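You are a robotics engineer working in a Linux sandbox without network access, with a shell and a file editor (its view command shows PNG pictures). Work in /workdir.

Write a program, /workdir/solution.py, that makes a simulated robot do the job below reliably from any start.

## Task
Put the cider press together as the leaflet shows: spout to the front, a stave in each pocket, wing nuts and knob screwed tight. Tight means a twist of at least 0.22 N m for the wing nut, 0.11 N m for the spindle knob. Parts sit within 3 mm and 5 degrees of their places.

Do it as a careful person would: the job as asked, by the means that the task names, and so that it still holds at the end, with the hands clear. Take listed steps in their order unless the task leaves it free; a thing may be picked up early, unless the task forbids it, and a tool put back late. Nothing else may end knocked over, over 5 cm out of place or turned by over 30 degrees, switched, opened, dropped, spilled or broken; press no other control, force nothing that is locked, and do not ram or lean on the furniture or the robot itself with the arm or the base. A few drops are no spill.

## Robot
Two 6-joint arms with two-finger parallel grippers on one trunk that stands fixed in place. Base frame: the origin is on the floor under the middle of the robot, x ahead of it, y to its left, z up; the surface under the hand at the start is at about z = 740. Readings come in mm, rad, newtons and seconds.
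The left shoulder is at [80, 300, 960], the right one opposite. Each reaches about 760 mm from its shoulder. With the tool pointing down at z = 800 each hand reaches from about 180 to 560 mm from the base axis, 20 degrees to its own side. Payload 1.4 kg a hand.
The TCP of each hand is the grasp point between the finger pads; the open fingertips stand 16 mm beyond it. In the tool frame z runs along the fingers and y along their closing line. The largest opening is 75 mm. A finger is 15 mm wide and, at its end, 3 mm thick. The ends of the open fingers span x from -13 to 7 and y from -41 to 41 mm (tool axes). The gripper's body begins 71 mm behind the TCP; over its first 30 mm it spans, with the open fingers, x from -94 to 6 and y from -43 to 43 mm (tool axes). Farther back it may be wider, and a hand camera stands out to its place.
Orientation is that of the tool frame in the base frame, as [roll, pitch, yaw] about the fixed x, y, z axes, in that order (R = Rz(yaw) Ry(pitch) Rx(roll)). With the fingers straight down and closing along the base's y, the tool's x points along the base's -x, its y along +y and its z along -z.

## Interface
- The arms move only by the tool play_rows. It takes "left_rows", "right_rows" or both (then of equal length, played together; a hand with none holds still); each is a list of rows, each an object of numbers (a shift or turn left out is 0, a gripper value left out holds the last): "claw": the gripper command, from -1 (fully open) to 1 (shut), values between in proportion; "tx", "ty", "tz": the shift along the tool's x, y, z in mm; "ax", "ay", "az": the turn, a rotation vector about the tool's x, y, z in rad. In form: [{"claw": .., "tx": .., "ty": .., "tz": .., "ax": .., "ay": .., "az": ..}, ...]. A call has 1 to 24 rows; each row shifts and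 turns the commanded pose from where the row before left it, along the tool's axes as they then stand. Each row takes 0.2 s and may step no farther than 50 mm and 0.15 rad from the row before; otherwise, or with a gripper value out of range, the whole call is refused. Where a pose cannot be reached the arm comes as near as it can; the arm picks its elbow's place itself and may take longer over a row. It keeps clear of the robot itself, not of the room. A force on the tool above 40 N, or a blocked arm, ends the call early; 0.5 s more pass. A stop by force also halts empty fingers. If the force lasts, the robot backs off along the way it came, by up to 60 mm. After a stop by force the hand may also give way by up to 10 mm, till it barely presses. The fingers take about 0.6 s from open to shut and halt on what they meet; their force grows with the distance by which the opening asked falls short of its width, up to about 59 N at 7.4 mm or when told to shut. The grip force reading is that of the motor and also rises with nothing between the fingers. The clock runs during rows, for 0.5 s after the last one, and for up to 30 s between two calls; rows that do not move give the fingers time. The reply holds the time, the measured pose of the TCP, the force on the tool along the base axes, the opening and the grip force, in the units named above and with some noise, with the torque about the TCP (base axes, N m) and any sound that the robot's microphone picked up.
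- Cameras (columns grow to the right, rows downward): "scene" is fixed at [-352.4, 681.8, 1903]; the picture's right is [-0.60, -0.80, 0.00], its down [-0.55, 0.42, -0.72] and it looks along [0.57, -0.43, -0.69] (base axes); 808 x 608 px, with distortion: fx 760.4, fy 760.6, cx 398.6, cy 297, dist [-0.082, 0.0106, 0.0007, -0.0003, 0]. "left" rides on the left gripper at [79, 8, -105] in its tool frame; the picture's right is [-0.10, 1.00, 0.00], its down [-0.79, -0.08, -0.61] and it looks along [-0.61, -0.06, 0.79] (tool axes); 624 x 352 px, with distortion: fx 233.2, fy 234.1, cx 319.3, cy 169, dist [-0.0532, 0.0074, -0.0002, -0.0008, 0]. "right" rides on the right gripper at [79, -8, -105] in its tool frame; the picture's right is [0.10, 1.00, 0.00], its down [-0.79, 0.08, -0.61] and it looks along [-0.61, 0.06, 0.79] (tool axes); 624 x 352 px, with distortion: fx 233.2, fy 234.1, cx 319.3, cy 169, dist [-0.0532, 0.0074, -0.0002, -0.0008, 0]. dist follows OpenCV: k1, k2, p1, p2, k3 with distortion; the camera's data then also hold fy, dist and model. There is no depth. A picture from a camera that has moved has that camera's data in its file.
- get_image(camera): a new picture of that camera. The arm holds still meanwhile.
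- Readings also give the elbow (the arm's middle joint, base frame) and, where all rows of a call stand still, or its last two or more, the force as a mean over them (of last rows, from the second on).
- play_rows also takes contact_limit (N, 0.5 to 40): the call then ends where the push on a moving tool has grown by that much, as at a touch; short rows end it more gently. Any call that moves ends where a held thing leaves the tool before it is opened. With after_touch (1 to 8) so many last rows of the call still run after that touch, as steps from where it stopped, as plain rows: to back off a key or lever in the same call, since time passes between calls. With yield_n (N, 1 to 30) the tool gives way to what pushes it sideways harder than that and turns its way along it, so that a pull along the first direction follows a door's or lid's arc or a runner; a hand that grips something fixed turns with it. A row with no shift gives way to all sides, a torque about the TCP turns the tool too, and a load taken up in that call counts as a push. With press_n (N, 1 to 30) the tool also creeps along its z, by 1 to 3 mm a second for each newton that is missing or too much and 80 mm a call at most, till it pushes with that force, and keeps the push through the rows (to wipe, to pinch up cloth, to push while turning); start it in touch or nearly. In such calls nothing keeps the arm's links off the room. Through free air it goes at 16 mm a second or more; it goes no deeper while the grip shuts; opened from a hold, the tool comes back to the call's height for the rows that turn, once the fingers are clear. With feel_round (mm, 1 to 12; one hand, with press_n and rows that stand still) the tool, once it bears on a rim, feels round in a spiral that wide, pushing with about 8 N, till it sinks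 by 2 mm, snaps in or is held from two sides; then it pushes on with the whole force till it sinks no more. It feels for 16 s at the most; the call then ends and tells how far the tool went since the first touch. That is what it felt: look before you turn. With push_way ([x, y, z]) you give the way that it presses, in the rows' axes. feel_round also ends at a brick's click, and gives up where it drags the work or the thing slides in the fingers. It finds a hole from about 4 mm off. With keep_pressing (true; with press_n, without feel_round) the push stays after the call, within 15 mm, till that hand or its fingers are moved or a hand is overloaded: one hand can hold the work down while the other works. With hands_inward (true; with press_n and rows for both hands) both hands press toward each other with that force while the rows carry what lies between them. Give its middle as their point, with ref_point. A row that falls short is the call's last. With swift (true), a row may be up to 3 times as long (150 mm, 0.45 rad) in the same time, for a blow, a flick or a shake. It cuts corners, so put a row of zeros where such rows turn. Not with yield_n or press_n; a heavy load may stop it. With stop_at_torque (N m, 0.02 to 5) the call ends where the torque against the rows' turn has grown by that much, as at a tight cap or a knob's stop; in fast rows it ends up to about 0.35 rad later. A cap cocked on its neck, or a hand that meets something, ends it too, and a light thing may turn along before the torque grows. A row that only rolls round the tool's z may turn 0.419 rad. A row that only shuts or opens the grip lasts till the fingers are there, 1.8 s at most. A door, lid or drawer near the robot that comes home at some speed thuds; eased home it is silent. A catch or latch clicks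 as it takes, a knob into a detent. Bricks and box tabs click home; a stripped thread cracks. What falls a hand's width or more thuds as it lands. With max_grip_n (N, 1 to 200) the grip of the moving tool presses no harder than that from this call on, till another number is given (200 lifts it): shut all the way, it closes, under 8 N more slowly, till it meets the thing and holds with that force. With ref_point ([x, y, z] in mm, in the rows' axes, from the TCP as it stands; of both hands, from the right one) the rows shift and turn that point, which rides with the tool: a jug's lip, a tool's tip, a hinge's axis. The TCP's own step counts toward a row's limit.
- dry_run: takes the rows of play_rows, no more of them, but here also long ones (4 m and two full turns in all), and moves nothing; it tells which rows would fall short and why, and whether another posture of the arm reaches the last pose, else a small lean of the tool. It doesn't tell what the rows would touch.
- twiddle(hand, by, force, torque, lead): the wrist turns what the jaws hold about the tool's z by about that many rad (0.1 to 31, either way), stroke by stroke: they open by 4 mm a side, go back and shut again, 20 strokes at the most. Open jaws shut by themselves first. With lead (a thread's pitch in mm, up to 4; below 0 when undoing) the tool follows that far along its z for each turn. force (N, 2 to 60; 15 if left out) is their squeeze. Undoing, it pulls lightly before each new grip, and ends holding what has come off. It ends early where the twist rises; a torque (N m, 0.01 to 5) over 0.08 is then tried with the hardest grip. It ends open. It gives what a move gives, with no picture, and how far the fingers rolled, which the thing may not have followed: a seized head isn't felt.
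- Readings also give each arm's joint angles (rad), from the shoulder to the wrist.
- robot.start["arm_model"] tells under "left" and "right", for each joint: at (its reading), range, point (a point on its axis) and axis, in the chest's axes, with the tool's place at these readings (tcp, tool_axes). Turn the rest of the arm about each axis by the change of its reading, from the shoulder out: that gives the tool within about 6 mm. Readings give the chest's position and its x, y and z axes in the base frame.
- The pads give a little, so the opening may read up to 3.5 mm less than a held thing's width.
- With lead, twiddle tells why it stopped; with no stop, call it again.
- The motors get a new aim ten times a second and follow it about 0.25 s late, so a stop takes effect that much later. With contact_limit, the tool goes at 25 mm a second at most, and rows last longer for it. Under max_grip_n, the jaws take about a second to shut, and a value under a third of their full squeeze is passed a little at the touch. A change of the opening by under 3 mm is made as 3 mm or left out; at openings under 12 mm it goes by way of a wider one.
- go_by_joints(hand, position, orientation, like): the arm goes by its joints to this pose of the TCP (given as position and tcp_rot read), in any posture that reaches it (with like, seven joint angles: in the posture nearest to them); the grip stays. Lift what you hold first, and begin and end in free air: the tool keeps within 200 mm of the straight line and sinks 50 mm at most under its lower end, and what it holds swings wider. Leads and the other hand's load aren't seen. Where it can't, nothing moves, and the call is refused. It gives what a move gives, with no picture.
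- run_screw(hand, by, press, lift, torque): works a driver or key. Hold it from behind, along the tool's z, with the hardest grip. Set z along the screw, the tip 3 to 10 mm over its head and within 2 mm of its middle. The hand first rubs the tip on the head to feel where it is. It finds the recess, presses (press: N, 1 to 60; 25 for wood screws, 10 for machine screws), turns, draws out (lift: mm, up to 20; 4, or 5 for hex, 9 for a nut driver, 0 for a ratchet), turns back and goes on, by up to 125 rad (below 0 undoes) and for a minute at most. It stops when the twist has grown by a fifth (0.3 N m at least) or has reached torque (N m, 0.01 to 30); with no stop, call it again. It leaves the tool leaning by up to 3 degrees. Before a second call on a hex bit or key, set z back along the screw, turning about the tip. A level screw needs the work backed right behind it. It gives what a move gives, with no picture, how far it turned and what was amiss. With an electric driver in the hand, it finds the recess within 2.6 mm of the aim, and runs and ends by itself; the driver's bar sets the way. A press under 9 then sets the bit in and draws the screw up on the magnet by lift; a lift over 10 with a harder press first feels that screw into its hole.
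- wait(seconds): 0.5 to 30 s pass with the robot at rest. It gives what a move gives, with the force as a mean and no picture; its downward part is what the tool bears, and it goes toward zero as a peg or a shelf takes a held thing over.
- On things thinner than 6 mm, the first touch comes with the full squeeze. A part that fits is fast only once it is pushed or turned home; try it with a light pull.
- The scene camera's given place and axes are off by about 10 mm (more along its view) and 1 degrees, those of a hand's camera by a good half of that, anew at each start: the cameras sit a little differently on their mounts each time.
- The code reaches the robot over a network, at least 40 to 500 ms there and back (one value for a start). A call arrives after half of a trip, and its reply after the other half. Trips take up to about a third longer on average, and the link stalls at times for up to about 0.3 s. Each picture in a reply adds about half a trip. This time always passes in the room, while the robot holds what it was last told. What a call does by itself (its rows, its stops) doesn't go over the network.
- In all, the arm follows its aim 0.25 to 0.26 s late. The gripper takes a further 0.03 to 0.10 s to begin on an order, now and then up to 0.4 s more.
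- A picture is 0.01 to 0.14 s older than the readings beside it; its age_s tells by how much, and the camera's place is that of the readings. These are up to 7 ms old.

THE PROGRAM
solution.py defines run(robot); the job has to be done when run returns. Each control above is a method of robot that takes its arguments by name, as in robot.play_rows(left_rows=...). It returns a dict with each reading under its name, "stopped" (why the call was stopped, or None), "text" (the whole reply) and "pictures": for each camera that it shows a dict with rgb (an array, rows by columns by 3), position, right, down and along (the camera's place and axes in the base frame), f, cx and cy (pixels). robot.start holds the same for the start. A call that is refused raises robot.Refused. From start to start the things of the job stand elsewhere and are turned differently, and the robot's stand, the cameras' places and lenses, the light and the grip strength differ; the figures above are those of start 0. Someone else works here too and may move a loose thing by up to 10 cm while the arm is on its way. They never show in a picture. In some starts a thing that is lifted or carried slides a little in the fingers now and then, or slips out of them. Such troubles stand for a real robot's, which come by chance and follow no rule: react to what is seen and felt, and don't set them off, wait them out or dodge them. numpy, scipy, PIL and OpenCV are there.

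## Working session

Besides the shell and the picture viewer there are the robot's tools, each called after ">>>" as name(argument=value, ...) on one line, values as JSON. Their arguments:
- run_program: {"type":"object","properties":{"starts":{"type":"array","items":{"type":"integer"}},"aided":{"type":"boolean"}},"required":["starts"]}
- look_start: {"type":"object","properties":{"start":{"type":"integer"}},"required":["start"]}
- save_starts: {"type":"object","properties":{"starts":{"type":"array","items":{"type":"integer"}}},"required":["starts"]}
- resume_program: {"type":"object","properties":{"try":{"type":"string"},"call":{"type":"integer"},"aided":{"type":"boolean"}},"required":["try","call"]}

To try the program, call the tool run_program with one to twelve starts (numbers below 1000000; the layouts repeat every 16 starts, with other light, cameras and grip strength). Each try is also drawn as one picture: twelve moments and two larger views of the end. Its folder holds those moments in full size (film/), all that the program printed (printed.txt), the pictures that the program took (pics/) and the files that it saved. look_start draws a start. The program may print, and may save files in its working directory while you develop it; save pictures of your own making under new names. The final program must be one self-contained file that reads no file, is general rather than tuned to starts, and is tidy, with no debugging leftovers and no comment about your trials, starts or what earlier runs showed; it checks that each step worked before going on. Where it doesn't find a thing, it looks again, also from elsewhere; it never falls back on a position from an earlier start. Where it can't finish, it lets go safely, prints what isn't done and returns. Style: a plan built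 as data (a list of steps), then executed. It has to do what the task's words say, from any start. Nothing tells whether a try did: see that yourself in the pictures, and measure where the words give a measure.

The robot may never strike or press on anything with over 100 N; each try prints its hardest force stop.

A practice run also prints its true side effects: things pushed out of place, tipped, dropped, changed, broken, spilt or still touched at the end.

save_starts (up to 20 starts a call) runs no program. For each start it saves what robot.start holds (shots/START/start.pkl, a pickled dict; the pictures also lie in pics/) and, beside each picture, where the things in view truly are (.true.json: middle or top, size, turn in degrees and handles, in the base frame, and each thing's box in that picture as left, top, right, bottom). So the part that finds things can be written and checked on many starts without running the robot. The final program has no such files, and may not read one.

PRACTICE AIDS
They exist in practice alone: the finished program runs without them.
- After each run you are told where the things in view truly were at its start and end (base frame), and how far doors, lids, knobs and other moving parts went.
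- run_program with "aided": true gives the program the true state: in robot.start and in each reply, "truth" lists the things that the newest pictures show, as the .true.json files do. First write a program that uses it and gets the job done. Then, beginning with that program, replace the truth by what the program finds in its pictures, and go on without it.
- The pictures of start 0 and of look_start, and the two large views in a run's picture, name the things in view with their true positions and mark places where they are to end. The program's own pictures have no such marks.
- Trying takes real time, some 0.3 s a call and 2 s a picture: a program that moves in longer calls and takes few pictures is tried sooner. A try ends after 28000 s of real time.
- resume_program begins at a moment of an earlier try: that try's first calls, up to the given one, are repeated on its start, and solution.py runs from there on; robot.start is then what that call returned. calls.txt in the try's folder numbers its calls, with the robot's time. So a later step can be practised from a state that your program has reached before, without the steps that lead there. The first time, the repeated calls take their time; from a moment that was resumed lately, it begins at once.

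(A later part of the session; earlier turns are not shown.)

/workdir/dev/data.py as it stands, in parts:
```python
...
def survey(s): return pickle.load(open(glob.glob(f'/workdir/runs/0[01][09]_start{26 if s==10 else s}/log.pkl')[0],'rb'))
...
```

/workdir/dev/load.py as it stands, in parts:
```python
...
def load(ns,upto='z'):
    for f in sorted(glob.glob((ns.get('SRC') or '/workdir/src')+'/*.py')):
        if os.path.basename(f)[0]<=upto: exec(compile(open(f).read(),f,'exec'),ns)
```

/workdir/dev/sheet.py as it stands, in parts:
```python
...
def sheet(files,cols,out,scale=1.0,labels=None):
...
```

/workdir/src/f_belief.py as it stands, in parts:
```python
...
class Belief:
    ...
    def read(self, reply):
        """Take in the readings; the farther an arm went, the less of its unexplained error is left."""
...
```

```bash
cd /workdir; cat src/e_parts.py src/f_belief.py
```

```text
# ---------------------------------------------------------------- the parts

POST_Y, POST_TOP, BASE_TOP, SPINDLE_TOP = 102.0, 215.7, 24.8, 102.4
POCKET_ANGLES = degrees(0, 320, 40)


def base_shape():
    pieces, marks, solids = [block((-79.4, 79.4), (-127.2, 127.2), (0, 24.4), "oak")], [], []
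    for side in (-1, 1):
        pieces.append(lathe([(7.9, 24.4), (7.9, 173.7), (5.9, 175.7), (4.8, 175.7), (4.8, POST_TOP)], "steel",
                            shift(0, side * POST_Y), 20))
        marks += [line for x in (-64.1, 64.1) for line in circle(4.5, shift(x, side * 111.5, 24.4), 10)]
        solids += [ring(0, 8, 24, 176, side * POST_Y), ring(0, 5, 176, 216, side * POST_Y)]
    return Shape(pieces, marks, solids + [box((-80, 80), (-128, 128), (0, BASE_TOP))])


def pan_shape():
    """The spout points toward -x."""
    pieces = [tube(76.95, 79.95, 0, 23.3, "red", n=54, notch=8 / 77), prism(polygon(24, 77.5), 0.5, 3.2, "red"),
              prism(polygon(9, 50.3), 3.2, 21, "red"), block((-103.8, -77), (-11, 11), (0, 3.2), "red")]
    near, far = apply(turn(2, -20 * DEG), [(50.3, 16.45, 0), (61.3, 16.45, 0)])[:, :2]
    for angle in POCKET_ANGLES:
        pieces.append(block((61.5, 64.75), (-10.85, 10.85), (3.2, 21), "red", turn(2, angle)))
        pieces.append(prism([near, far, far * (1, -1), near * (1, -1)], 3.2, 21, "red", turn(2, angle + 20 * DEG)))
    pieces += [block((-16.9, 16.9), (77, 117.9), (11.7, 21), "red", turn(2, angle)) for angle in (0, PI)]
    pieces += [block((-103.8, -78), ys, (0, 14.8), "red") for ys in ((8, 11), (-11, -8))]
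    marks = circle(9, shift(0, POST_Y, 21)) + circle(9, shift(0, -POST_Y, 21))
    return Shape(pieces, marks, [ring(77, 80, 0, 24), ring(0, 80, 0, 4), ring(0, 65, 0, 21),
                                 box((-17, 17), (80, 118), (12, 21)), box((-17, 17), (-118, -80), (12, 21)),
                                 box((-104, -80), (-11, 11), (0, 15))])


def yoke_shape():
    pieces = [block((-16.8, 16.8), (-122, 122), (18.1, 43.6), "oak"), prism(polygon(6, 13.4), 43.6, 52, "brass"),
              lathe([(7.2, 0), (7.2, 76.5), (11, 76.5), (11, 78.5), (3.7, 78.5), (3.7, SPINDLE_TOP)], "steel", n=16),
              block((-4.8, 4.8), (-4.8, 4.8), (78.5, 93.2), "steel")]
    marks = [line for y in (-POST_Y, POST_Y) for z in (18.1, 43.6) for line in circle(5.5, shift(0, y, z), 14)]
    return Shape(pieces, marks, [box((-17, 17), (-122, 122), (18, 44)), ring(0, 13.4, 44, 52), ring(0, 7.2, 0, 77),
                                 ring(0, 11, 76.5, 79), ring(0, 5, 79, SPINDLE_TOP)])


def wheel_shape():
    pieces = [lathe([(48 + 5.75 * math.cos(a), 5.5 + 5.75 * math.sin(a)) for a in degrees(0, 330, 30)], "green",
                    n=40, hollow=True), tube(5.5 * 2 ** 0.5, 11.85 * 2 ** 0.5, 0, 13, "green", turn(2, PI / 4), 4)]
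    pieces += [block((11.85, 48), (-3.5, 3.5), (2.2, 8.5), "green", turn(2, a)) for a in degrees(0, 270, 90)]
    return Shape(pieces, (), [ring(42.5, 53.5, 0, 11), box((-12, 12), (-12, 12), (0, 13)),
                              box((-45, 45), (-3.5, 3.5), (2, 8.5)), box((-3.5, 3.5), (-45, 45), (2, 8.5))])


def nut_shape():
    wing = [(7.5, 0), (22.6, 12.8), (22, 21), (15, 21.8), (7.5, 9.4)]
    pieces = [prism(wing, -1.8, 1.8, "brass", turn(2, angle) @ turn(0, PI / 2)) for angle in (0, PI)]
    return Shape(pieces + [tube(5.25, 9.4, 0, 10, "brass", n=20)], (),
                 [ring(0, 9.4, 0, 10), box((9, 22.6), (-1.8, 1.8), (4, 22)), box((-22.6, -9), (-1.8, 1.8), (4, 22))])


def leaflet_shape():
    board = block((0, 3), (-205, 205), (0, 296), "paper", turn(1, 30 * DEG))
    steps = [box((0.577 * z, 185), (-207, 207), (z, z + 32)) for z in range(0, 256, 32)]
    return Shape([board], (), steps)


SHAPES = {
    "base": base_shape(), "pan": pan_shape(), "yoke": yoke_shape(), "wheel": wheel_shape(), "nut": nut_shape(),
    "stave": Shape([block((-4.6, 4.6), (-15.6, 15.6), (0, 99.8), "oak")], (), [box((-5, 5), (-16, 16), (0, 100))]),
    "hoop": Shape([lathe([(64, 0), (67, 0), (67, 20.4), (53.3, 20.4), (53.3, 17.4), (64, 17.4)], "steel", n=54,
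                         hollow=True)], (), [ring(64, 67, 0, 20.4), ring(53.3, 67, 17.4, 20.4)]),
    "plate": Shape([lathe([(47, 0), (47, 15.4), (14.8, 15.4), (14.8, 99.3)], "oak", n=36)],
                   circle(10.7, shift(0, 0, 99.3)), [ring(0, 47, 0, 16), ring(0, 15, 0, 100)]),
    "washer": Shape([tube(5.5, 12.5, 0, 1.9, "steel", n=24)], (), [ring(0, 12.5, 0, 2)]),
    "knob": Shape([lathe([(13, 0)] + [(13 * math.cos(a), 13 + 9.5 * math.sin(a)) for a in degrees(0, 84, 14)],
                         "black", n=20)], (), [ring(0, 13, 0, 22.5)]),
    "rack": boxes("pine", ((-59.7, 59.7), (-84.8, 84.8), (0, 25.5))),
    "rest": boxes("pine", ((-17.8, 17.8), (-50, 50), (0, 5.4)), ((-15.9, 15.9), (22.2, 29.8), (5.4, 13.6)),
                  ((-15.9, 15.9), (-29.8, -22.2), (5.4, 13.6))),
    "cradle": boxes("pine", ((-23.8, 23.8), (-50.3, 50.3), (0, 5.4)), ((-23.8, 23.8), (50.3, 69.9), (0, 27.3)),
                    ((-23.8, 23.8), (-69.9, -50.3), (0, 27.3))),
    "leaflet": leaflet_shape()}

STAVES = tuple(f"stave {k + 1}" for k in range(9))
WASHERS, NUTS = ("washer 1", "washer 2"), ("nut 1", "nut 2")
# What the rack and the washers' rest hold, and where.
CONTENTS = {
    "rack": dict(zip(STAVES, [stand(-33, y, 6, PI / 2) for y in range(-68, 69, 34)]
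                     + [stand(33, y, 6, PI / 2) for y in range(-51, 52, 34)])),
    "rest": dict(zip(WASHERS, (shift(0, -26, 14), shift(0, 26, 14))))}


def kind_of(name):
    return name.split()[0]


def shape_of(name):
    return SHAPES[kind_of(name)]
# ---------------------------------------------------------------- what is believed to be where

# An arm's errors: joint offsets, sag of joints 2 to 5 per N m, play of joints 1 and 5, shift and lean of its foot.
ERROR_MEAN = np.r_[np.zeros(6), np.array([0.03, 0.03, 0.45, 0.45, -0.08, -0.05]) * DEG, 0, 0, 0, 0, -0.5 * DEG]
ERROR_DOUBT = np.r_[np.array([1, 1.3, 1.3, 2.5, 2.5, 2.5, 0.04, 0.08, 0.25, 0.3, 0.06, 0.05]) * DEG,
                    20, 20, 20, 0.7 * DEG, 0.7 * DEG]
LINK_WEIGHTS = ((1, (0, 0, 130), 14.7), (2, (-55, 0, 130), 9.8), (3, (0, 0, 40), 3.9), (4, (0, 0, 20), 3.9),
                (5, (10, 0, 75), 6.9))
UNEXPLAINED = spread(0.55, 0.14)
FIT_FLOOR = spread(0.12, 0.12)


class Belief:
    """A Kalman filter over the arms' errors and a tree of poses: hands, cameras and things.

    Each pose is kept in its parent's frame, with its error as a small step in its own axes.
    """

    def __init__(self):
        self.cov, self.slots = np.zeros((0, 0)), {}
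        self.local, self.parent, self.tools = {}, {}, {}
        self.errors = {hand: ERROR_MEAN.copy() for hand in HANDS}
        self.play = {hand: np.zeros(6) for hand in HANDS}
        self.load = dict.fromkeys(HANDS, 0.0)
        self.joints, self.opening = {}, {}

    def begin(self, reply, scene):
        for hand in HANDS:
            self.grow(hand + " errors", np.diag(ERROR_DOUBT ** 2))
            self.add(hand, None, np.eye(4), UNEXPLAINED)
            self.add(hand + " camera", hand, camera_mount(hand), spread((3, 3.3, 7), 0.35))
            self.joints[hand] = joints_for(hand, tool_read(reply, hand))
        self.read(reply)
        for hand in HANDS:
            self.pin(hand, None, tool_read(reply, hand), spread(3, 1000))
        axes, _, back = np.linalg.svd(np.c_[scene["right"], scene["down"], scene["along"]])
        self.add("scene camera", None, frame(axes @ back, scene["position"]), spread((8, 8, 16), 0.8))

    def grow(self, name, cov):
        old = len(self.cov)
        self.slots.setdefault(name, slice(old, old + len(cov)))
        self.cov = np.pad(self.cov, (0, max(0, self.slots[name].stop - old)))
        self.cov[self.slots[name]] = self.cov[:, self.slots[name]] = 0
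        self.cov[self.slots[name], self.slots[name]] = cov

    def add(self, name, parent, local, cov):
        self.grow(name, cov)
        self.parent[name], self.local[name] = parent, local

    def forget(self, name):
        for child in self.children(name):
            self.hang(child, None)
        self.local.pop(name, None)
        self.parent.pop(name, None)

    def things(self):
        return [name for name in self.local if kind_of(name) in SHAPES]

    def children(self, parent):
        return [name for name in self.things() if self.parent[name] == parent]

    def read(self, reply):
        """Take in the readings; the farther an arm went, the less of its unexplained error is left."""
        for hand in HANDS:
            joints, slot = joints_for(hand, tool_read(reply, hand)), self.slots[hand]
            moved = joints - self.joints[hand]
            kept = math.exp(-length(moved) / 0.25 - 0.15 * min(length(moved) / 0.008, 1))
            self.local[hand] = step_of(six_of(self.local[hand]) * kept)
            self.cov[slot] *= kept
            self.cov[:, slot] *= kept
            self.cov[slot, slot] += (1 - kept ** 2) * UNEXPLAINED
            self.play[hand] = np.clip(self.play[hand] + moved / (0.1 * DEG), -1, 1)
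            self.joints[hand], self.opening[hand] = joints, reply[hand + "_grip_width"]
        self.tools = {}

    def joint_terms(self, hand, joints):
        """How the first twelve errors turn the joints (6 by 12)."""
        frames = links(hand, joints)
        twists, torques = joint_twists(frames), np.zeros(6)
        for link, centre, weight in LINK_WEIGHTS + ((5, WRIST_TO_TCP, self.load[hand]),):
            x, y, _ = apply(frames[link], centre)
            torques[:link + 1] += weight / 1000 * (x * twists[4] - y * twists[3] - twists[2])[:link + 1]
        return np.c_[np.eye(6), np.diag(torques)[:, 1:5], np.diag(self.play[hand])[:, [0, 4]]]

    def foot(self, hand):
        errors, at = self.errors[hand], shift(*shoulder(hand))
        return at @ step_of(np.r_[errors[12:], 0]) @ inv(at)

    def arm(self, hand):
        """The true frames of an arm's links and tool, and how the tool moves with the arm's errors."""
        if hand not in self.tools:
            terms, foot = self.joint_terms(hand, self.joints[hand]), self.foot(hand)
            frames = [foot @ f for f in links(hand, self.joints[hand] + terms @ self.errors[hand][:12])]
            self.tools[hand] = frames, np.c_[joint_twists(frames) @ terms, adjoint(shift(*shoulder(hand)))[:, :5]]
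        return self.tools[hand]

    def joints_to_read(self, hand, poses):
        """Roughly what the joints read when the tool truly is at a pose, or at each of many."""
        terms = self.joint_terms(hand, self.joints[hand])
        return joints_for(hand, inv(self.foot(hand)) @ poses @ inv(self.local[hand])) - terms @ self.errors[hand][:12]

    def links_at(self, hand, joints):
        """Roughly the true frames of the links at other readings."""
        terms, foot = self.joint_terms(hand, self.joints[hand]), self.foot(hand)
        return [foot @ f for f in links(hand, joints + terms @ self.errors[hand][:12])]

    def reading_for(self, hand, pose):
        """What the tool reads when it truly is at a pose."""
        true = joints_for(hand, inv(self.foot(hand)) @ pose @ inv(self.local[hand]))
        joints = true - self.errors[hand][:6]
        return links(hand, true - self.joint_terms(hand, joints) @ self.errors[hand][:12])[-1]

    def pose(self, name):
        if name is None:
            return np.eye(4)
        return (self.arm(name)[0][-1] if name in HANDS else self.pose(self.parent[name])) @ self.local[name]

    def slopes(self, name):
        """How a pose moves, as a twist in the base frame, with each number of the state."""
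        if name is None:
            return np.zeros((6, len(self.cov)))
        out = self.slopes(self.parent[name])
        out[:, self.slots[name]] += adjoint(self.pose(name))
        if name in HANDS:
            out[:, self.slots[name + " errors"]] = self.arm(name)[1]
        return out

    def relation(self, name, origin):
        """A pose in the frame of another, how it moves with the state, and its covariance."""
        pose = self.pose(name)
        slopes = adjoint(inv(pose)) @ (self.slopes(name) - self.slopes(origin))
        return inv(self.pose(origin)) @ pose, slopes, slopes @ self.cov @ slopes.T

    def learn(self, slopes, info, pull):
        """The Kalman update, for a measurement given by its information and its pull."""
        gain = self.cov @ slopes.T @ np.linalg.inv(np.eye(6) + info @ slopes @ self.cov @ slopes.T)
        change = gain @ pull
        self.cov -= gain @ info @ slopes @ self.cov
        self.cov = (self.cov + self.cov.T) / 2
        for name in self.local:
            self.local[name] = self.local[name] @ step_of(change[self.slots[name]])
        for hand in HANDS:
            if hand in self.local:
                self.errors[hand] += change[self.slots[hand + " errors"]]
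        self.tools = {}

    def pin(self, name, origin, measured, cov):
        """Learn that a pose, in the frame of another, is about as given."""
        pose, slopes, _ = self.relation(name, origin)
        info = np.linalg.inv(cov)
        self.learn(slopes, info, info @ six_of(inv(pose) @ measured))

    def accept(self, fit, slopes, cov):
        floor = np.linalg.inv(np.eye(6) + fit.info @ FIT_FLOOR)
        pull = (fit.info + np.linalg.inv(cov + spread(0.02, 0.01))) @ fit.offset
        self.learn(slopes, floor @ fit.info, floor @ pull)

    def hang(self, name, parent):
        """From now on a thing rides with another parent."""
        pose, slopes, cov = self.relation(name, parent)
        slot, row = self.slots[name], slopes @ self.cov
        self.cov[slot], self.cov[:, slot] = row, row.T
        self.cov[slot, slot] = cov
        self.parent[name], self.local[name] = parent, pose

    def loosen(self, name, cov, axes=None):
        """A thing may have moved in its parent's frame; cov is in its own axes, or in those of the pose given."""
        if axes is not None:
            into = adjoint(inv(self.pose(name)) @ axes)
            cov = into @ cov @ into.T
        self.cov[self.slots[name], self.slots[name]] += cov

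    def shapes(self, camera=None):
        """Every thing and every piece of the robot with its pose, as a camera would see them."""
        out = {name: (shape_of(name), self.pose(name)) for name in self.things()}
        out["trunk"] = TRUNK, np.eye(4)
        for hand in HANDS:
            own = camera == hand + " camera"
            out[hand] = gripper_shape(round(self.opening[hand]), 1.0 if own else 2.0), self.pose(hand)
            if not own:
                out.update({(hand, link): (shape, self.arm(hand)[0][link]) for link, shape in LIMBS.items()})
        back = inv(self.pose(camera))
        return {name: (shape, back @ pose) for name, (shape, pose) in out.items()}
```

```bash
cd /workdir; cat src/g_colour.py src/h_sight.py; cat dev/load.py dev/viz.py dev/data.py dev/t8.py
```

```text
# ---------------------------------------------------------------- colours

# Each stuff's tints beside those of the table top, and their scatter.
COLOURS = {"table": ((0, 0, -0.05), (0.018, 0.024, 0.3)), "paper": ((-0.04, 0.08, 0.3), (0.025, 0.04, 0.2)),
           "red": ((0.9, 0.03, -1.4), (0.33, 0.07, 0.6)), "green": ((-0.32, -0.135, -0.8), (0.09, 0.05, 0.3)),
           "oak": ((0.25, -0.3, -0.45), (0.045, 0.07, 0.3)), "pine": ((0.125, -0.2, -0.3), (0.03, 0.05, 0.3)),
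           "brass": ((0.21, -0.66, -0.6), (0.07, 0.2, 0.3)), "steel": ((-0.03, 0.09, -0.3), (0.03, 0.04, 0.3)),
           "black": ((-0.02, 0.06, -1.25), (0.04, 0.06, 0.3))}
STUFFS = tuple(COLOURS)
ALIKE = {"oak": ("pine", 0.4), "pine": ("oak", 0.4), "steel": ("paper", 0.7), "paper": ("steel", 0.7)}


def tints(rgb):
    """Red and blue against green, and brightness, as logarithms."""
    logs = np.log(np.asarray(rgb, np.float32) + 8)
    return np.stack([logs[..., 0] - logs[..., 1], logs[..., 2] - logs[..., 1], logs[..., 1]], -1)


def stuff_chances(tint):
    """For each stuff, how likely each pixel shows it."""
    like = {name: (1 + (((tint - np.float32(mean)) / np.float32(scatter)) ** 2).sum(-1) / 6) ** -4.5
            / np.float32(np.prod(scatter)) for name, (mean, scatter) in COLOURS.items()}
    total = sum(like.values())
    return np.array([(like[name] + (like[ALIKE[name][0]] * ALIKE[name][1] if name in ALIKE else 0)) / total
                     for name in STUFFS])


def paint(picture, items, corner=(0, 0), size=None):
    """What shapes, each with its pose in the camera's frame, put into each pixel: a stuff's number, or -1."""
    canvas, faces = np.full((picture.size if size is None else size)[::-1], -1, np.int16), []
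    for shape, pose in items:
        points, eye = apply(pose, shape.points), inv(pose)[:3, 3]
        pixels = np.rint((picture.project(points) - corner) * 8).astype(np.int32)
        sights = eye - shape.face_middles
        far = np.linalg.norm(sights, axis=1)
        faces += [(far[k], pixels[shape.faces[k]], STUFFS.index(shape.stuffs[k]))
                  for k in np.flatnonzero((sights * shape.face_normals).sum(1) > 0)
                  if points[shape.faces[k], 2].min() > 5]
    for _, corners, stuff in sorted(faces, key=lambda face: -face[0]):
        cv2.fillConvexPoly(canvas, corners, stuff, cv2.LINE_8, 3)
    return canvas
# ---------------------------------------------------------------- seeing and finding things

WORK_AREA = ((230, 860), (-520, 680))
FLAT = spread((12, 12, 0.15), (0.1, 0.1, 12))
# How things may lie: their pose over the spot they rest on, the period of their yaw, and the doubt about the pose.
RESTS = {kind: [(np.eye(4), period * DEG, FLAT)] for kind, period in dict(
    base=0, pan=360, wheel=90, hoop=0, plate=0, knob=0, nut=180, rack=360, rest=180, cradle=180, stave=180,
    washer=0).items()}
RESTS["leaflet"] = [(np.eye(4), 0, spread((12, 12, 2), (0.5, 1, 12)))]
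RESTS["yoke"] = [(shift(z=4), PI, spread((12, 12, 6), (8, 3, 12))),
                 (shift(-31, 0, 24) @ turn(1, PI / 2), 2 * PI, spread((10, 12, 12), (12, 6, 6)))]
# These stand about square to the robot.
SQUARE_YAWS = {"base": degrees(-10, 10, 10), "leaflet": degrees(-24, 24, 6)}


@functools.lru_cache(None)
def sought_shape(kind):
    """A thing as it is sought: with what it holds, and the leaflet with the bare table at its foot."""
    pieces = list(SHAPES[kind].pieces)
    for name, pose in CONTENTS.get(kind, {}).items():
        pieces += [(apply(pose, points), faces, stuff) for points, faces, stuff in shape_of(name).pieces]
    if kind == "leaflet":
        pieces.append(block((-45, -2), (-205, 205), (-1, 0), "table"))
    return Shape(pieces, SHAPES[kind].marks)


class View:
    """A picture from one camera, by which the belief is corrected and in which things are sought."""

    def __init__(self, belief, camera, data, table_tints):
        self.belief, self.camera, self.picture = belief, camera + " camera", Picture(data)
        self.table_tints, self.fits = table_tints, {}
        self.robot = [item for name, item in belief.shapes(self.camera).items() if name not in belief.things()]

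    def others(self, *names):
        back = inv(self.belief.pose(self.camera))
        return self.robot + [(shape_of(name), back @ self.belief.pose(name))
                             for name in self.belief.things() if name not in names]

    def fit_mount(self, hand):
        """Learn where the camera sits from its own wide open gripper."""
        pose, slopes, cov = self.belief.relation(hand, self.camera)
        fit = best_fit(self.picture, gripper_wire(hand), pose, cov, tries=8000, keep=6)
        if fit.support > 0.6:
            self.belief.accept(fit, slopes, cov)
        return fit.support > 0.6

    def match(self, name, least=0.45, reach=None):
        """Fit one thing near where it is believed to be, and learn from the fit if it holds."""
        pose, slopes, cov = self.belief.relation(name, self.camera)
        if reach:
            fit = Fit(self.picture, shape_of(name), pose, cov, self.others(name), reach=reach)
        else:
            fit = best_fit(self.picture, shape_of(name), pose, cov, self.others(name))
        fit.good = fit.seen >= 8 and fit.support > least + 1.5 / fit.seen and fit.surprise < 30
        if fit.good:
            self.belief.accept(fit, slopes, cov)
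        self.fits[name] = fit
        return fit.good

    def size_of(self, name):
        """How large a thing stands in the picture, in pixels."""
        points = apply(inv(self.belief.pose(self.camera)) @ self.belief.pose(name), shape_of(name).cloud)
        pixels = self.picture.project(points)
        pixels = pixels[self.picture.shows(pixels) & (points[:, 2] > 20)]
        return length(np.ptp(pixels, axis=0)) if len(pixels) else 0.0

    def correct(self, wanted=(), skip=(), most=4):
        """Match the largest of the things in view, and then the wanted ones."""
        sizes = {name: self.size_of(name) for name in self.belief.things()
                 if name not in (*wanted, *skip, "leaflet")}
        for name in sorted(sizes, key=sizes.get, reverse=True)[:most + 3]:
            if most and sizes[name] > 25:
                most -= self.match(name)
        for name in wanted:
            self.match(name)

    def ground(self, area, height, step):
        """A level grid over an area: its points, their pixels, and which of them the picture shows."""
        grid = np.stack(np.meshgrid(*(np.arange(*span, step) for span in area), [height], indexing="ij"), -1)[:, :, 0]
        points = apply(inv(self.belief.pose(self.camera)), grid)
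        pixels = self.picture.project(points)
        return grid, pixels, self.picture.shows(pixels) & (points[..., 2] > 20)

    def hidden(self):
        return cv2.dilate((paint(self.picture, self.robot) >= 0).astype(np.uint8), np.ones((5, 5))) > 0

    def chances(self):
        tint = tints(cv2.GaussianBlur(self.picture.rgb, (0, 0), 0.7))
        if self.camera not in self.table_tints:
            _, pixels, shown = self.ground(((330, 800), (-500, 550)), TABLE, 8)
            columns, rows = pixels[shown].astype(int).T
            seen = tint[rows, columns][~self.hidden[rows, columns]]
            middle = np.median(seen, 0)
            self.table_tints[self.camera] = np.median(seen[np.abs(seen - middle)[:, :2].max(1) < 0.06], 0)
        return stuff_chances(tint - self.table_tints[self.camera])

    def evidence(self, *names):
        """For each stuff, how much each pixel speaks for a further thing of it; and which pixels lie open."""
        known = paint(self.picture, self.others(*names)[len(self.robot):])
        known = cv2.dilate(known, np.ones((3, 3)))
        explained = np.take_along_axis(self.chances, np.maximum(known, 0)[None], 0)
        speaks = np.where(known >= 0, np.maximum(self.chances - explained, 0),
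                          1.5 * self.chances - 0.5 * self.chances[0] - 0.5)
        return (speaks * ~self.hidden).astype(np.float32), (known < 0) & ~self.hidden

    def slide(self, shape, pose, evidence, reach):
        """The best level shift of a pose by colour, within reach: its worth, the pose, and the open pixels on it."""
        speaks, free = evidence
        camera = self.belief.pose(self.camera)
        seen = inv(camera) @ pose
        middle = apply(seen, shape.middle)
        margin = math.ceil(reach * self.picture.focal[0] / max(middle[2], 50))
        pixels = self.picture.project(apply(seen, shape.points))
        low = np.clip(pixels.min(0), -margin, self.picture.size).astype(int)
        size = np.clip(pixels.max(0) + 2, 0, self.picture.size + margin).astype(int) - low
        if size.min() < 2:
            return -np.inf, pose, 0, 0
        canvas = paint(self.picture, [(shape, seen)], low, size)
        cut = np.float32([[1, 0, margin - low[0]], [0, 1, margin - low[1]]])
        worth = np.zeros((2 * margin + 1,) * 2)
        for stuff in set(map(STUFFS.index, shape.stuffs)):
            window = cv2.warpAffine(speaks[stuff], cut, size + 2 * margin, flags=cv2.INTER_NEAREST)
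            worth += cv2.matchTemplate(window, (canvas == stuff).astype(np.float32), cv2.TM_CCORR)
        best = np.array(np.unravel_index(worth.argmax(), worth.shape)[::-1])
        cut[:, 2] -= best
        open_ = cv2.warpAffine(free.astype(np.uint8), cut, size, flags=cv2.INTER_NEAREST)[canvas >= 0].sum()
        ray = camera[:3, :3] @ self.picture.rays(self.picture.project(middle) + best - margin)[0]
        was = apply(pose, shape.middle)
        now = camera[:3, 3] + ray * (was[2] - camera[2, 3]) / min(ray[2], -0.05)
        return worth.max(), shift(*(now - was)) @ pose, open_, (canvas >= 0).sum()

    def spots(self, shape, evidence, area, height, most):
        """Where in an area the most of a shape's colours lie."""
        step = shape.radius / 8
        grid, pixels, shown = self.ground(area, height, step)
        main = STUFFS.index(shape.stuffs[0])
        mass = cv2.GaussianBlur(np.maximum(sample(evidence[0][main], pixels), 0) * shown, (0, 0), 3.5)
        out = []
        while len(out) < most and mass.max() > 0.03:
            out.append(grid.reshape(-1, 3)[mass.argmax()])
            mass[np.linalg.norm(grid - out[-1], axis=2) < shape.radius] = 0
        return out

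    def seek(self, name, area=WORK_AREA, floor=TABLE):
        """Search the picture for a thing by its colours and edges; if it is found, the belief takes it in."""
        kind, belief = kind_of(name), self.belief
        shape, group = sought_shape(kind), (name, *CONTENTS.get(kind, ()))
        evidence, rough = self.evidence(*group), []
        for spot in self.spots(shape, evidence, area, floor + shape.middle[2] / 2, 4):
            for rest, period, doubt in RESTS[kind]:
                for yaw in SQUARE_YAWS.get(kind, np.arange(0, period - 0.01, 12 * DEG) if period else [0]):
                    pose = stand(0, 0, floor, yaw) @ rest
                    pose[:2, 3] += spot[:2] - apply(pose, shape.middle)[:2]
                    rough.append((*self.slide(shape, pose, evidence, 0.7 * shape.radius + 5)[:2], doubt))
        best, back = None, inv(belief.pose(self.camera))
        others, tried = self.others(*group), []
        for _, pose, doubt in sorted(rough, key=lambda item: -item[0]):
            if len(tried) < 5 and all(far > 10 or angle > 0.1 for far, angle in (gap(pose, p) for p in tried)):
                tried.append(pose)
                pose = self.slide(shape, pose, evidence, 0.2 * shape.radius)[1]
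                fit = best_fit(self.picture, shape, back @ pose, doubt * 0.25, others, 1500, 2)
                pose = inv(back) @ fit.pose
                worth, _, open_, whole = self.slide(shape, pose, evidence, 0)
                if best is None or worth * fit.support > best[0]:
                    best = worth * fit.support, worth / max(open_, 0.45 * whole, 1), fit.support, pose, doubt, open_ / max(whole, 1), fit.seen
        self.last = best
        if best is None or best[1] < 0.3 or best[2] < 0.45 or best[1] + best[2] < 1.0:
            return False
        belief.add(name, None, best[3], best[4] + spread(0, 0))
        for child, pose in CONTENTS.get(kind, {}).items():
            belief.add(child, name, pose, spread((0.6, 0.6, 0.3), (0.5, 0.5, 1)))
        for member in group:
            self.match(member, 0.35, 1.2)
        return True
"""Load the src modules into one namespace, as the built solution has them."""
import glob,sys,pickle,os
import numpy as np
np.set_printoptions(precision=2,suppress=True,linewidth=170)
def load(ns,upto='z'):
    for f in sorted(glob.glob((ns.get('SRC') or '/workdir/src')+'/*.py')):
        if os.path.basename(f)[0]<=upto: exec(compile(open(f).read(),f,'exec'),ns)
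import sys;sys.path.insert(0,'/workdir/dev')
from zoom import zoom
from sheet import sheet
def overlay(pic,items,k=2,crop=None,flip=True,gamma=.8,r=6):
    x0,y0,x1,y1=crop or (0,0,*pic.size)
    im=zoom(pic.rgb,x0,y0,x1,y1,k,gamma,0,1.15)
    for px,col in items:
        for j,u in enumerate(px): cv2.circle(im,tuple(np.clip((((u-[x0,y0]+.5)*k-.5)*8).round(),-1e5,1e5).astype(int)),r,col if isinstance(col,tuple) else ((0,255,0) if col[j] else (255,0,255)),-1,cv2.LINE_AA,3)
    return np.ascontiguousarray(im[::-1,::-1]) if flip else im
def draw(shapes,pic,flip=True,k=1,crop=None,robot=False,r=5):
    it=[]
    for n,(S,P) in shapes.items():
        thing=isinstance(n,str) and kind_of(n) in SHAPES
        if thing or robot:
            ct=Contour(pic,S,P,[v for m,v in shapes.items() if m!=n],3 if k<2.5 else 1.5);it.append((ct.pixels(P),(0,255,0) if thing else (255,128,0)))
    return overlay(pic,it,k,crop,flip,r=r)
import glob,pickle,json
def survey(s): return pickle.load(open(glob.glob(f'/workdir/runs/0[01][09]_start{26 if s==10 else s}/log.pkl')[0],'rb'))
def truth(s): return json.load(open(f'/workdir/shots/{s}/pics/000_scene.true.json'))['things']
import sys,time;sys.path.insert(0,'/workdir/dev')
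from load import *;load(globals(),'h');exec(open('/workdir/dev/viz.py').read())
from data import *
cv2.setNumThreads(1)
ims=[]
for s in map(int,sys.argv[1:]):
    L=survey(s);st=L[0]['r'];B=Belief();B.begin(st,st['pictures']['scene']);B.read(L[1]['r']);v=View(B,'scene',L[1]['pic'],{});out=f'{s}:';t=time.time()
    for n in ('leaflet','pan','wheel','base','rack','plate','hoop','yoke','cradle','rest','nut 1','nut 2','knob'):
        ok=v.seek(n);b=v.last
        out+=f" {n[:4]}{'' if ok else '!'} "+('-' if b is None else '%d/%d'%(b[1]*100,b[2]*100))
    print(out,'%.0fs'%(time.time()-t),flush=True)
    u=v.picture.project(apply(inv(B.pose('scene camera')),[B.pose(n)[:3,3] for n in B.things()]));c=np.clip((u.min(0)+u.max(0))//2,(250,190),(558,418)).astype(int)
    ims.append(draw(B.shapes('scene camera'),v.picture,False,1.3,(*(c-(250,190)),*(c+(250,190))),r=4))
sheet(ims,3,'view/a.png',1,sys.argv[1:])
```

View /workdir/start0/pics/000_scene.png

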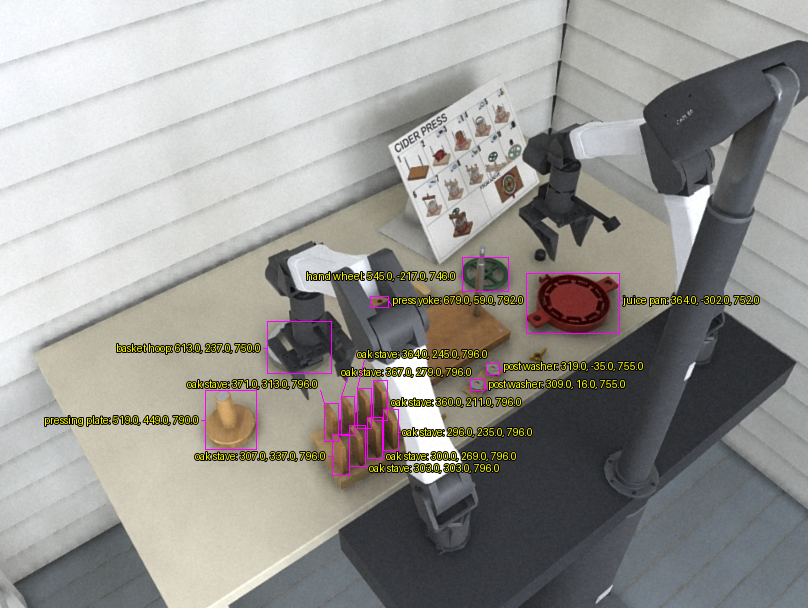

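```bash
cd /workdir; cat solution.py; cat dev/lib0.py dev/sheet.py dev/zoom.py; ls runs; ls shots | tr '\n' ' '; cat shots/0/pics/000_scene.true.json | head -c 1500
```

```text
import sys
sys.path.insert(0,'/workdir/dev')
from lib0 import *
def run(robot):
    b=Bot(robot)
    b.log.append(dict(cam='start',r=robot.start))
    def both(qs):
        a={h:ik(h,pose(b.r,h)) for h in SIDE}
        for n in range(1,99):
            Ms={h:[fk(h,a[h]+(qs[h]-a[h])*i/n) for i in range(n+1)] for h in SIDE}
            rows={h+'_rows':[row(A,B) for A,B in zip(M,M[1:]+M[-1:])] for h,M in Ms.items()}
            v=np.array([list(r.values()) for R in rows.values() for r in R])
            if np.linalg.norm(v[:,:3],axis=1).max()<45 and np.linalg.norm(v[:,3:],axis=1).max()<0.14:break
        b.r=robot.play_rows(**rows)
        if b.r['stopped']:print(b.r['stopped'])
    def at(p,hd,t): return {h:ik(h,tool(np.array(p)*[1,SIDE[h],1],hd*SIDE[h],t)) for h in SIDE}
    up={h:ik(h,pose(b.r,h)) for h in SIDE}
    both({h:np.r_[up[h][0],np.radians([-15,115,65,0,0])] for h in SIDE})
    both({h:np.radians([85*SIDE[h],-15,125,65,0,0]) for h in SIDE});b.snap('scene','parked')
    for p,hd,t in (([330,370,1020],15,15),([340,250,1080],-15,22),([340,150,1010],-35,12)):
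        both(at(p,hd,t));b.snap('left','survey');b.snap('right','survey')
    b.save()
import numpy as np, time, pickle
from scipy.spatial.transform import Rotation as Rot
def T(R,p):
    M=np.eye(4);M[:3,:3]=R;M[:3,3]=p;return M
def rz(a): return Rot.from_euler('z',a).as_matrix()
def ry(a): return Rot.from_euler('y',a).as_matrix()
def rx(a): return Rot.from_euler('x',a).as_matrix()
DOWN=np.diag([-1.,1,-1])
def pose(r,h): return T(Rot.from_euler('xyz',r[h+'_tcp_rot']).as_matrix(),r[h+'_position'])
def rows_to(A,B,step=45,turn=0.14,n=None):
    d=B[:3,3]-A[:3,3]; w=Rot.from_matrix(A[:3,:3].T@B[:3,:3]).as_rotvec()
    n=n or max(1,int(np.ceil(max(np.linalg.norm(d)/step,np.linalg.norm(w)/turn))))
    out=[];R=A[:3,:3]
    for i in range(n):
        t=R.T@d/n
        out.append(dict(tx=t[0],ty=t[1],tz=t[2],ax=w[0]/n,ay=w[1]/n,az=w[2]/n))
        R=R@Rot.from_rotvec(w/n).as_matrix()
    return [{k:float(v) for k,v in o.items()} for o in out]

SIDE={'left':1,'right':-1}
LO=np.array([-2.58,-1.536,0.035,-1.536,-1.536,-2.059]);HI=np.array([2.58,2.059,3.054,1.536,1.536,2.059])
def q_of(r,h):
    a=r[h+'_joint angles'];s=-SIDE[h]
    return np.array([s*a[0],a[1],a[3],a[4],s*(a[5]-np.pi/2),s*a[6]])
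def tr(*p): return T(np.eye(3),p)
def fk_all(h,q):
    M=T(rz(q[0]),[60,300*SIDE[h],960]);out=[M]
    M=M@T(ry(q[1]),[20,0,0]);out.append(M)
    M=M@T(ry(q[2]),[0,0,264]);out.append(M)
    M=M@T(ry(q[3]),[-60,0,245]);out.append(M)
    M=M@T(rx(q[4]),[0,0,74.05]);out.append(M)
    M=M@T(rz(q[5]),[0,0,0]);out.append(M)
    out.append(M@tr(44,0,166.3))
    return out
def fk(h,q): return fk_all(h,q)[-1]
def ik(h,M):
    R=M[:3,:3];W=M[:3,3]-R@[44,0,166.3]-[60,300*SIDE[h],960]
    q1=np.arctan2(W[1],W[0]);A=rz(-q1)@R
    q5=np.arcsin(np.clip(-A[1,2],-1,1));p=np.arctan2(A[0,2],A[2,2]);q6=np.arctan2(A[1,0],A[1,1])
    if p<-0.5:p+=2*np.pi
    u=np.hypot(W[0],W[1])-20-74.05*np.sin(p);v=W[2]-74.05*np.cos(p)
    L=np.hypot(60,245);c=(u*u+v*v-264**2-L*L)/(2*264*L)
    if abs(c)>1:return None
    e=np.arccos(c);q2=np.arctan2(u,v)-np.arctan2(L*np.sin(e),264+L*np.cos(e));q3=e+np.arctan2(60,245)
    return np.array([q1,q2,q3,p-q2-q3,q5,q6])
def margin(h,M):
    q=ik(h,M)
    if q is None:return -9
    return min((q-LO).min(),(HI-q).min(),q[2]-0.3)
def cam_nom(h):
    s=SIDE[h]
    al=np.array([-0.61,-0.06*s,0.79]);ri=np.array([-0.1*s,1,0]);al/=np.linalg.norm(al);ri-=al*(ri@al);ri/=np.linalg.norm(ri)
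    return T(np.c_[ri,np.cross(al,ri),al],[79,8*s,-105])
def cam_T(p): 
    R=np.c_[p['right'],p['down'],p['along']];u,_,v=np.linalg.svd(R);return T(u@v,p['position'])
def ray(p,uv):
    import cv2
    K=np.array([[p['f'],0,p['cx']],[0,p['fy'],p['cy']],[0,0,1]])
    n=cv2.undistortPoints(np.array(uv,float).reshape(-1,1,2),K,np.array(p['dist'],float)).reshape(-1,2)
    return np.c_[n,np.ones(len(n))]
def on_z(p,uv,z,C=None):
    C=cam_T(p) if C is None else C
    d=ray(p,uv)@C[:3,:3].T
    return C[:3,3]+d*((z-C[2,3])/d[:,2])[:,None]

def tool(p,head=0,tilt=0): return T(rz(np.radians(head))@ry(-np.radians(tilt))@DOWN,p)
def row(A,B):
    D=np.linalg.inv(A)@B;w=Rot.from_matrix(D[:3,:3]).as_rotvec()
    return dict(zip(('tx','ty','tz','ax','ay','az'),map(float,np.r_[D[:3,3],w])))
class Bot:
    def __init__(s,robot):
        s.robot=robot;s.r=robot.start;s.cmd={h:pose(s.r,h) for h in SIDE};s.log=[]
    def play(s,h,Ms,**k):
        rows=[];A=s.cmd[h]
        for B in Ms: rows.append(row(A,B));A=B
        for i in range(0,len(rows),24):
            s.r=s.robot.play_rows(**{h+'_rows':rows[i:i+24]},**k)
            if s.r['stopped'] or 'out of reach' in s.r['text']:
                print('STOP',s.r['text']);s.cmd[h]=pose(s.r,h);return False
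        s.cmd[h]=A;return True
    def go(s,h,B,**k):
        a,b=ik(h,s.cmd[h]),ik(h,B)
        if margin(h,B)<0: print('unreachable',h,B[:3,3],b);return False
        for n in range(1,200):
            Ms=[fk(h,a+(b-a)*i/n) for i in range(n+1)]
            v=np.array([list(row(Ms[i],Ms[i+1]).values()) for i in range(n)])
            if np.linalg.norm(v[:,:3],axis=1).max()<45 and np.linalg.norm(v[:,3:],axis=1).max()<0.14:break
        return s.play(h,Ms[1:]+[Ms[-1]],**k)
    def claw(s,h,c,**k):
        s.r=s.robot.play_rows(**{h+'_rows':[dict(claw=c)]},**k)
    def snap(s,cam,tag=''):
        g=s.robot.get_image(camera=cam)
        s.log.append(dict(cam=cam,tag=tag,pic=g['pictures'][cam],r={k:v for k,v in s.r.items() if k not in('pictures',)},cmd=dict(s.cmd),truth=g.get('truth')))
    def save(s): pickle.dump(s.log,open('log.pkl','wb'))
def view_pose(h,target,dist,head,tilt,up=12):
    M=tool([0,0,0],head,tilt);C=M@cam_nom(h)
    d=C[:3,:3]@[0,-np.sin(np.radians(up)),np.cos(np.radians(up))]
    M[:3,3]=np.array(target)-dist*d-C[:3,3];return M
import sys,cv2,numpy as np
def sheet(files,cols,out,scale=1.0,labels=None):
    ims=[cv2.imread(f) if isinstance(f,str) else f for f in files]
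    ims=[cv2.resize(i,None,fx=scale,fy=scale,interpolation=cv2.INTER_AREA if scale<1 else cv2.INTER_CUBIC) for i in ims]
    h=max(i.shape[0] for i in ims);w=max(i.shape[1] for i in ims)
    rows=(len(ims)+cols-1)//cols
    S=np.zeros((rows*h,cols*w,3),np.uint8)
    for k,i in enumerate(ims):
        r,c=divmod(k,cols); S[r*h:r*h+i.shape[0],c*w:c*w+i.shape[1]]=i
        lab=labels[k] if labels else (files[k].split('/')[-1] if isinstance(files[k],str) else str(k))
        cv2.putText(S,lab,(c*w+3,r*h+14),0,0.45,(0,255,255),1)
    cv2.imwrite(out,S)
if __name__=='__main__':
    sheet(sys.argv[4:],int(sys.argv[2]),sys.argv[1],float(sys.argv[3]))
import cv2,numpy as np
def zoom(rgb,x0,y0,x1,y1,k,gamma=1.0,grid=20,gain=1):
    im=rgb[y0:y1,x0:x1,::-1].astype('f4')/255
    im=(np.clip(im*gain,0,1)**gamma*255)
    im=cv2.resize(im,None,fx=k,fy=k,interpolation=cv2.INTER_CUBIC).clip(0,255).astype('u1')
    if grid:
        for x in range((x0//grid+1)*grid,x1,grid):
            u=int((x-x0+.5)*k);cv2.putText(im,str(x),(u-12,10),0,0.35,(0,0,255),1)
            for y in range((y0//grid+1)*grid,y1,grid):
                v=int((y-y0+.5)*k);cv2.circle(im,(u,v),1,(0,0,255),-1)
        for y in range((y0//grid+1)*grid,y1,grid): cv2.putText(im,str(y),(0,int((y-y0+.5)*k)+4),0,0.35,(0,0,255),1)
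    return im
002_start1
003_start0
004_start10
005_start5
008_start10
009_start0
009_start1
009_start11
009_start12
009_start2
009_start3
009_start4
009_start5
009_start6
009_start7
009_start8
009_start9
010_start13
010_start14
010_start15
010_start26
0 1 10 11 12 13 14 15 16 17 18 19 2 20 21 22 23 24 25 26 27 28 29 3 30 31 32 33 34 35 36 37 38 39 4 40 41 42 43 44 45 46 47 48 49 5 50 51 52 53 54 55 6 7 8 9 {"time_s": 0.0, "things": [{"name": "juice pan", "centre": [364.0, -302.0, 752.0], "size": [236.0, 184.0, 24.0], "yaw": 85.0, "tilt": 0, "foot_top_z": [740.0, 764.0], "box": [526, 273, 619, 333]}, {"name": "oak stave", "centre": [307.0, 337.0, 796.0], "size": [10.0, 32.0, 100.0], "yaw": -96.0, "tilt": 0, "foot_top_z": [746.0, 846.0], "box": [332, 434, 349, 475]}, {"name": "oak stave", "centre": [303.0, 303.0, 796.0], "size": [10.0, 32.0, 100.0], "yaw": -96.0, "tilt": 0, "foot_top_z": [746.0, 846.0], "box": [349, 425, 365, 466]}, {"name": "oak stave", "centre": [300.0, 269.0, 796.0], "size": [10.0, 32.0, 100.0], "yaw": -96.0, "tilt": 0, "foot_top_z": [746.0, 846.0], "box": [367, 417, 382, 458]}, {"name": "oak stave", "centre": [296.0, 235.0, 796.0], "size": [10.0, 32.0, 100.0], "yaw": -96.0, "tilt": 0, "foot_top_z": [746.0, 846.0], "box": [383, 409, 398, 450]}, {"name": "oak stave", "centre": [293.0, 201.0, 796.0], "size": [10.0, 32.0, 100.0], "yaw": -96.0, "tilt": 0, "foot_top_z": [746.0, 846.0]}, {"name": "oak stave", "centre": [371.0, 313.0, 796.0], "size": [10.0, 32.0, 100.0], "yaw": -96.0, "tilt": 0, "foot_top_z": [746.0, 846.0], "box": [324, 403, 338, 441]}, {"name": "oak stave", "centre": [367.0, 279.0, 796.0], "size": [10.0, 32.0, 100.0], "yaw": -96.0, "tilt": 0, "foot_top_z": [746.0, 846.0], "box": [341, 396, 354, 435]}, {"name": "oak stave", "centre": [364.0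, 245.0, 796.0], "size": [10.0, 32.0, 100.0], "yaw": -96.0, "tilt": 0, "foot_top_z": [746.0, 846.0], "box": [35
```

```bash
cd /workdir; cat > dev/t9.py <<'E'
import sys,time;sys.path.insert(0,'/workdir/dev')
from load import *;load(globals(),'h');exec(open('/workdir/dev/viz.py').read())
from data import *
ims=[np.ascontiguousarray(survey(s)[1]['pic']['rgb'][:,:,::-1]) for s in range(16)]
sheet(ims,4,'view/a.png',0.55,[str(s) for s in range(16)])
E
python dev/t9.py
```

```text
(no output)
```

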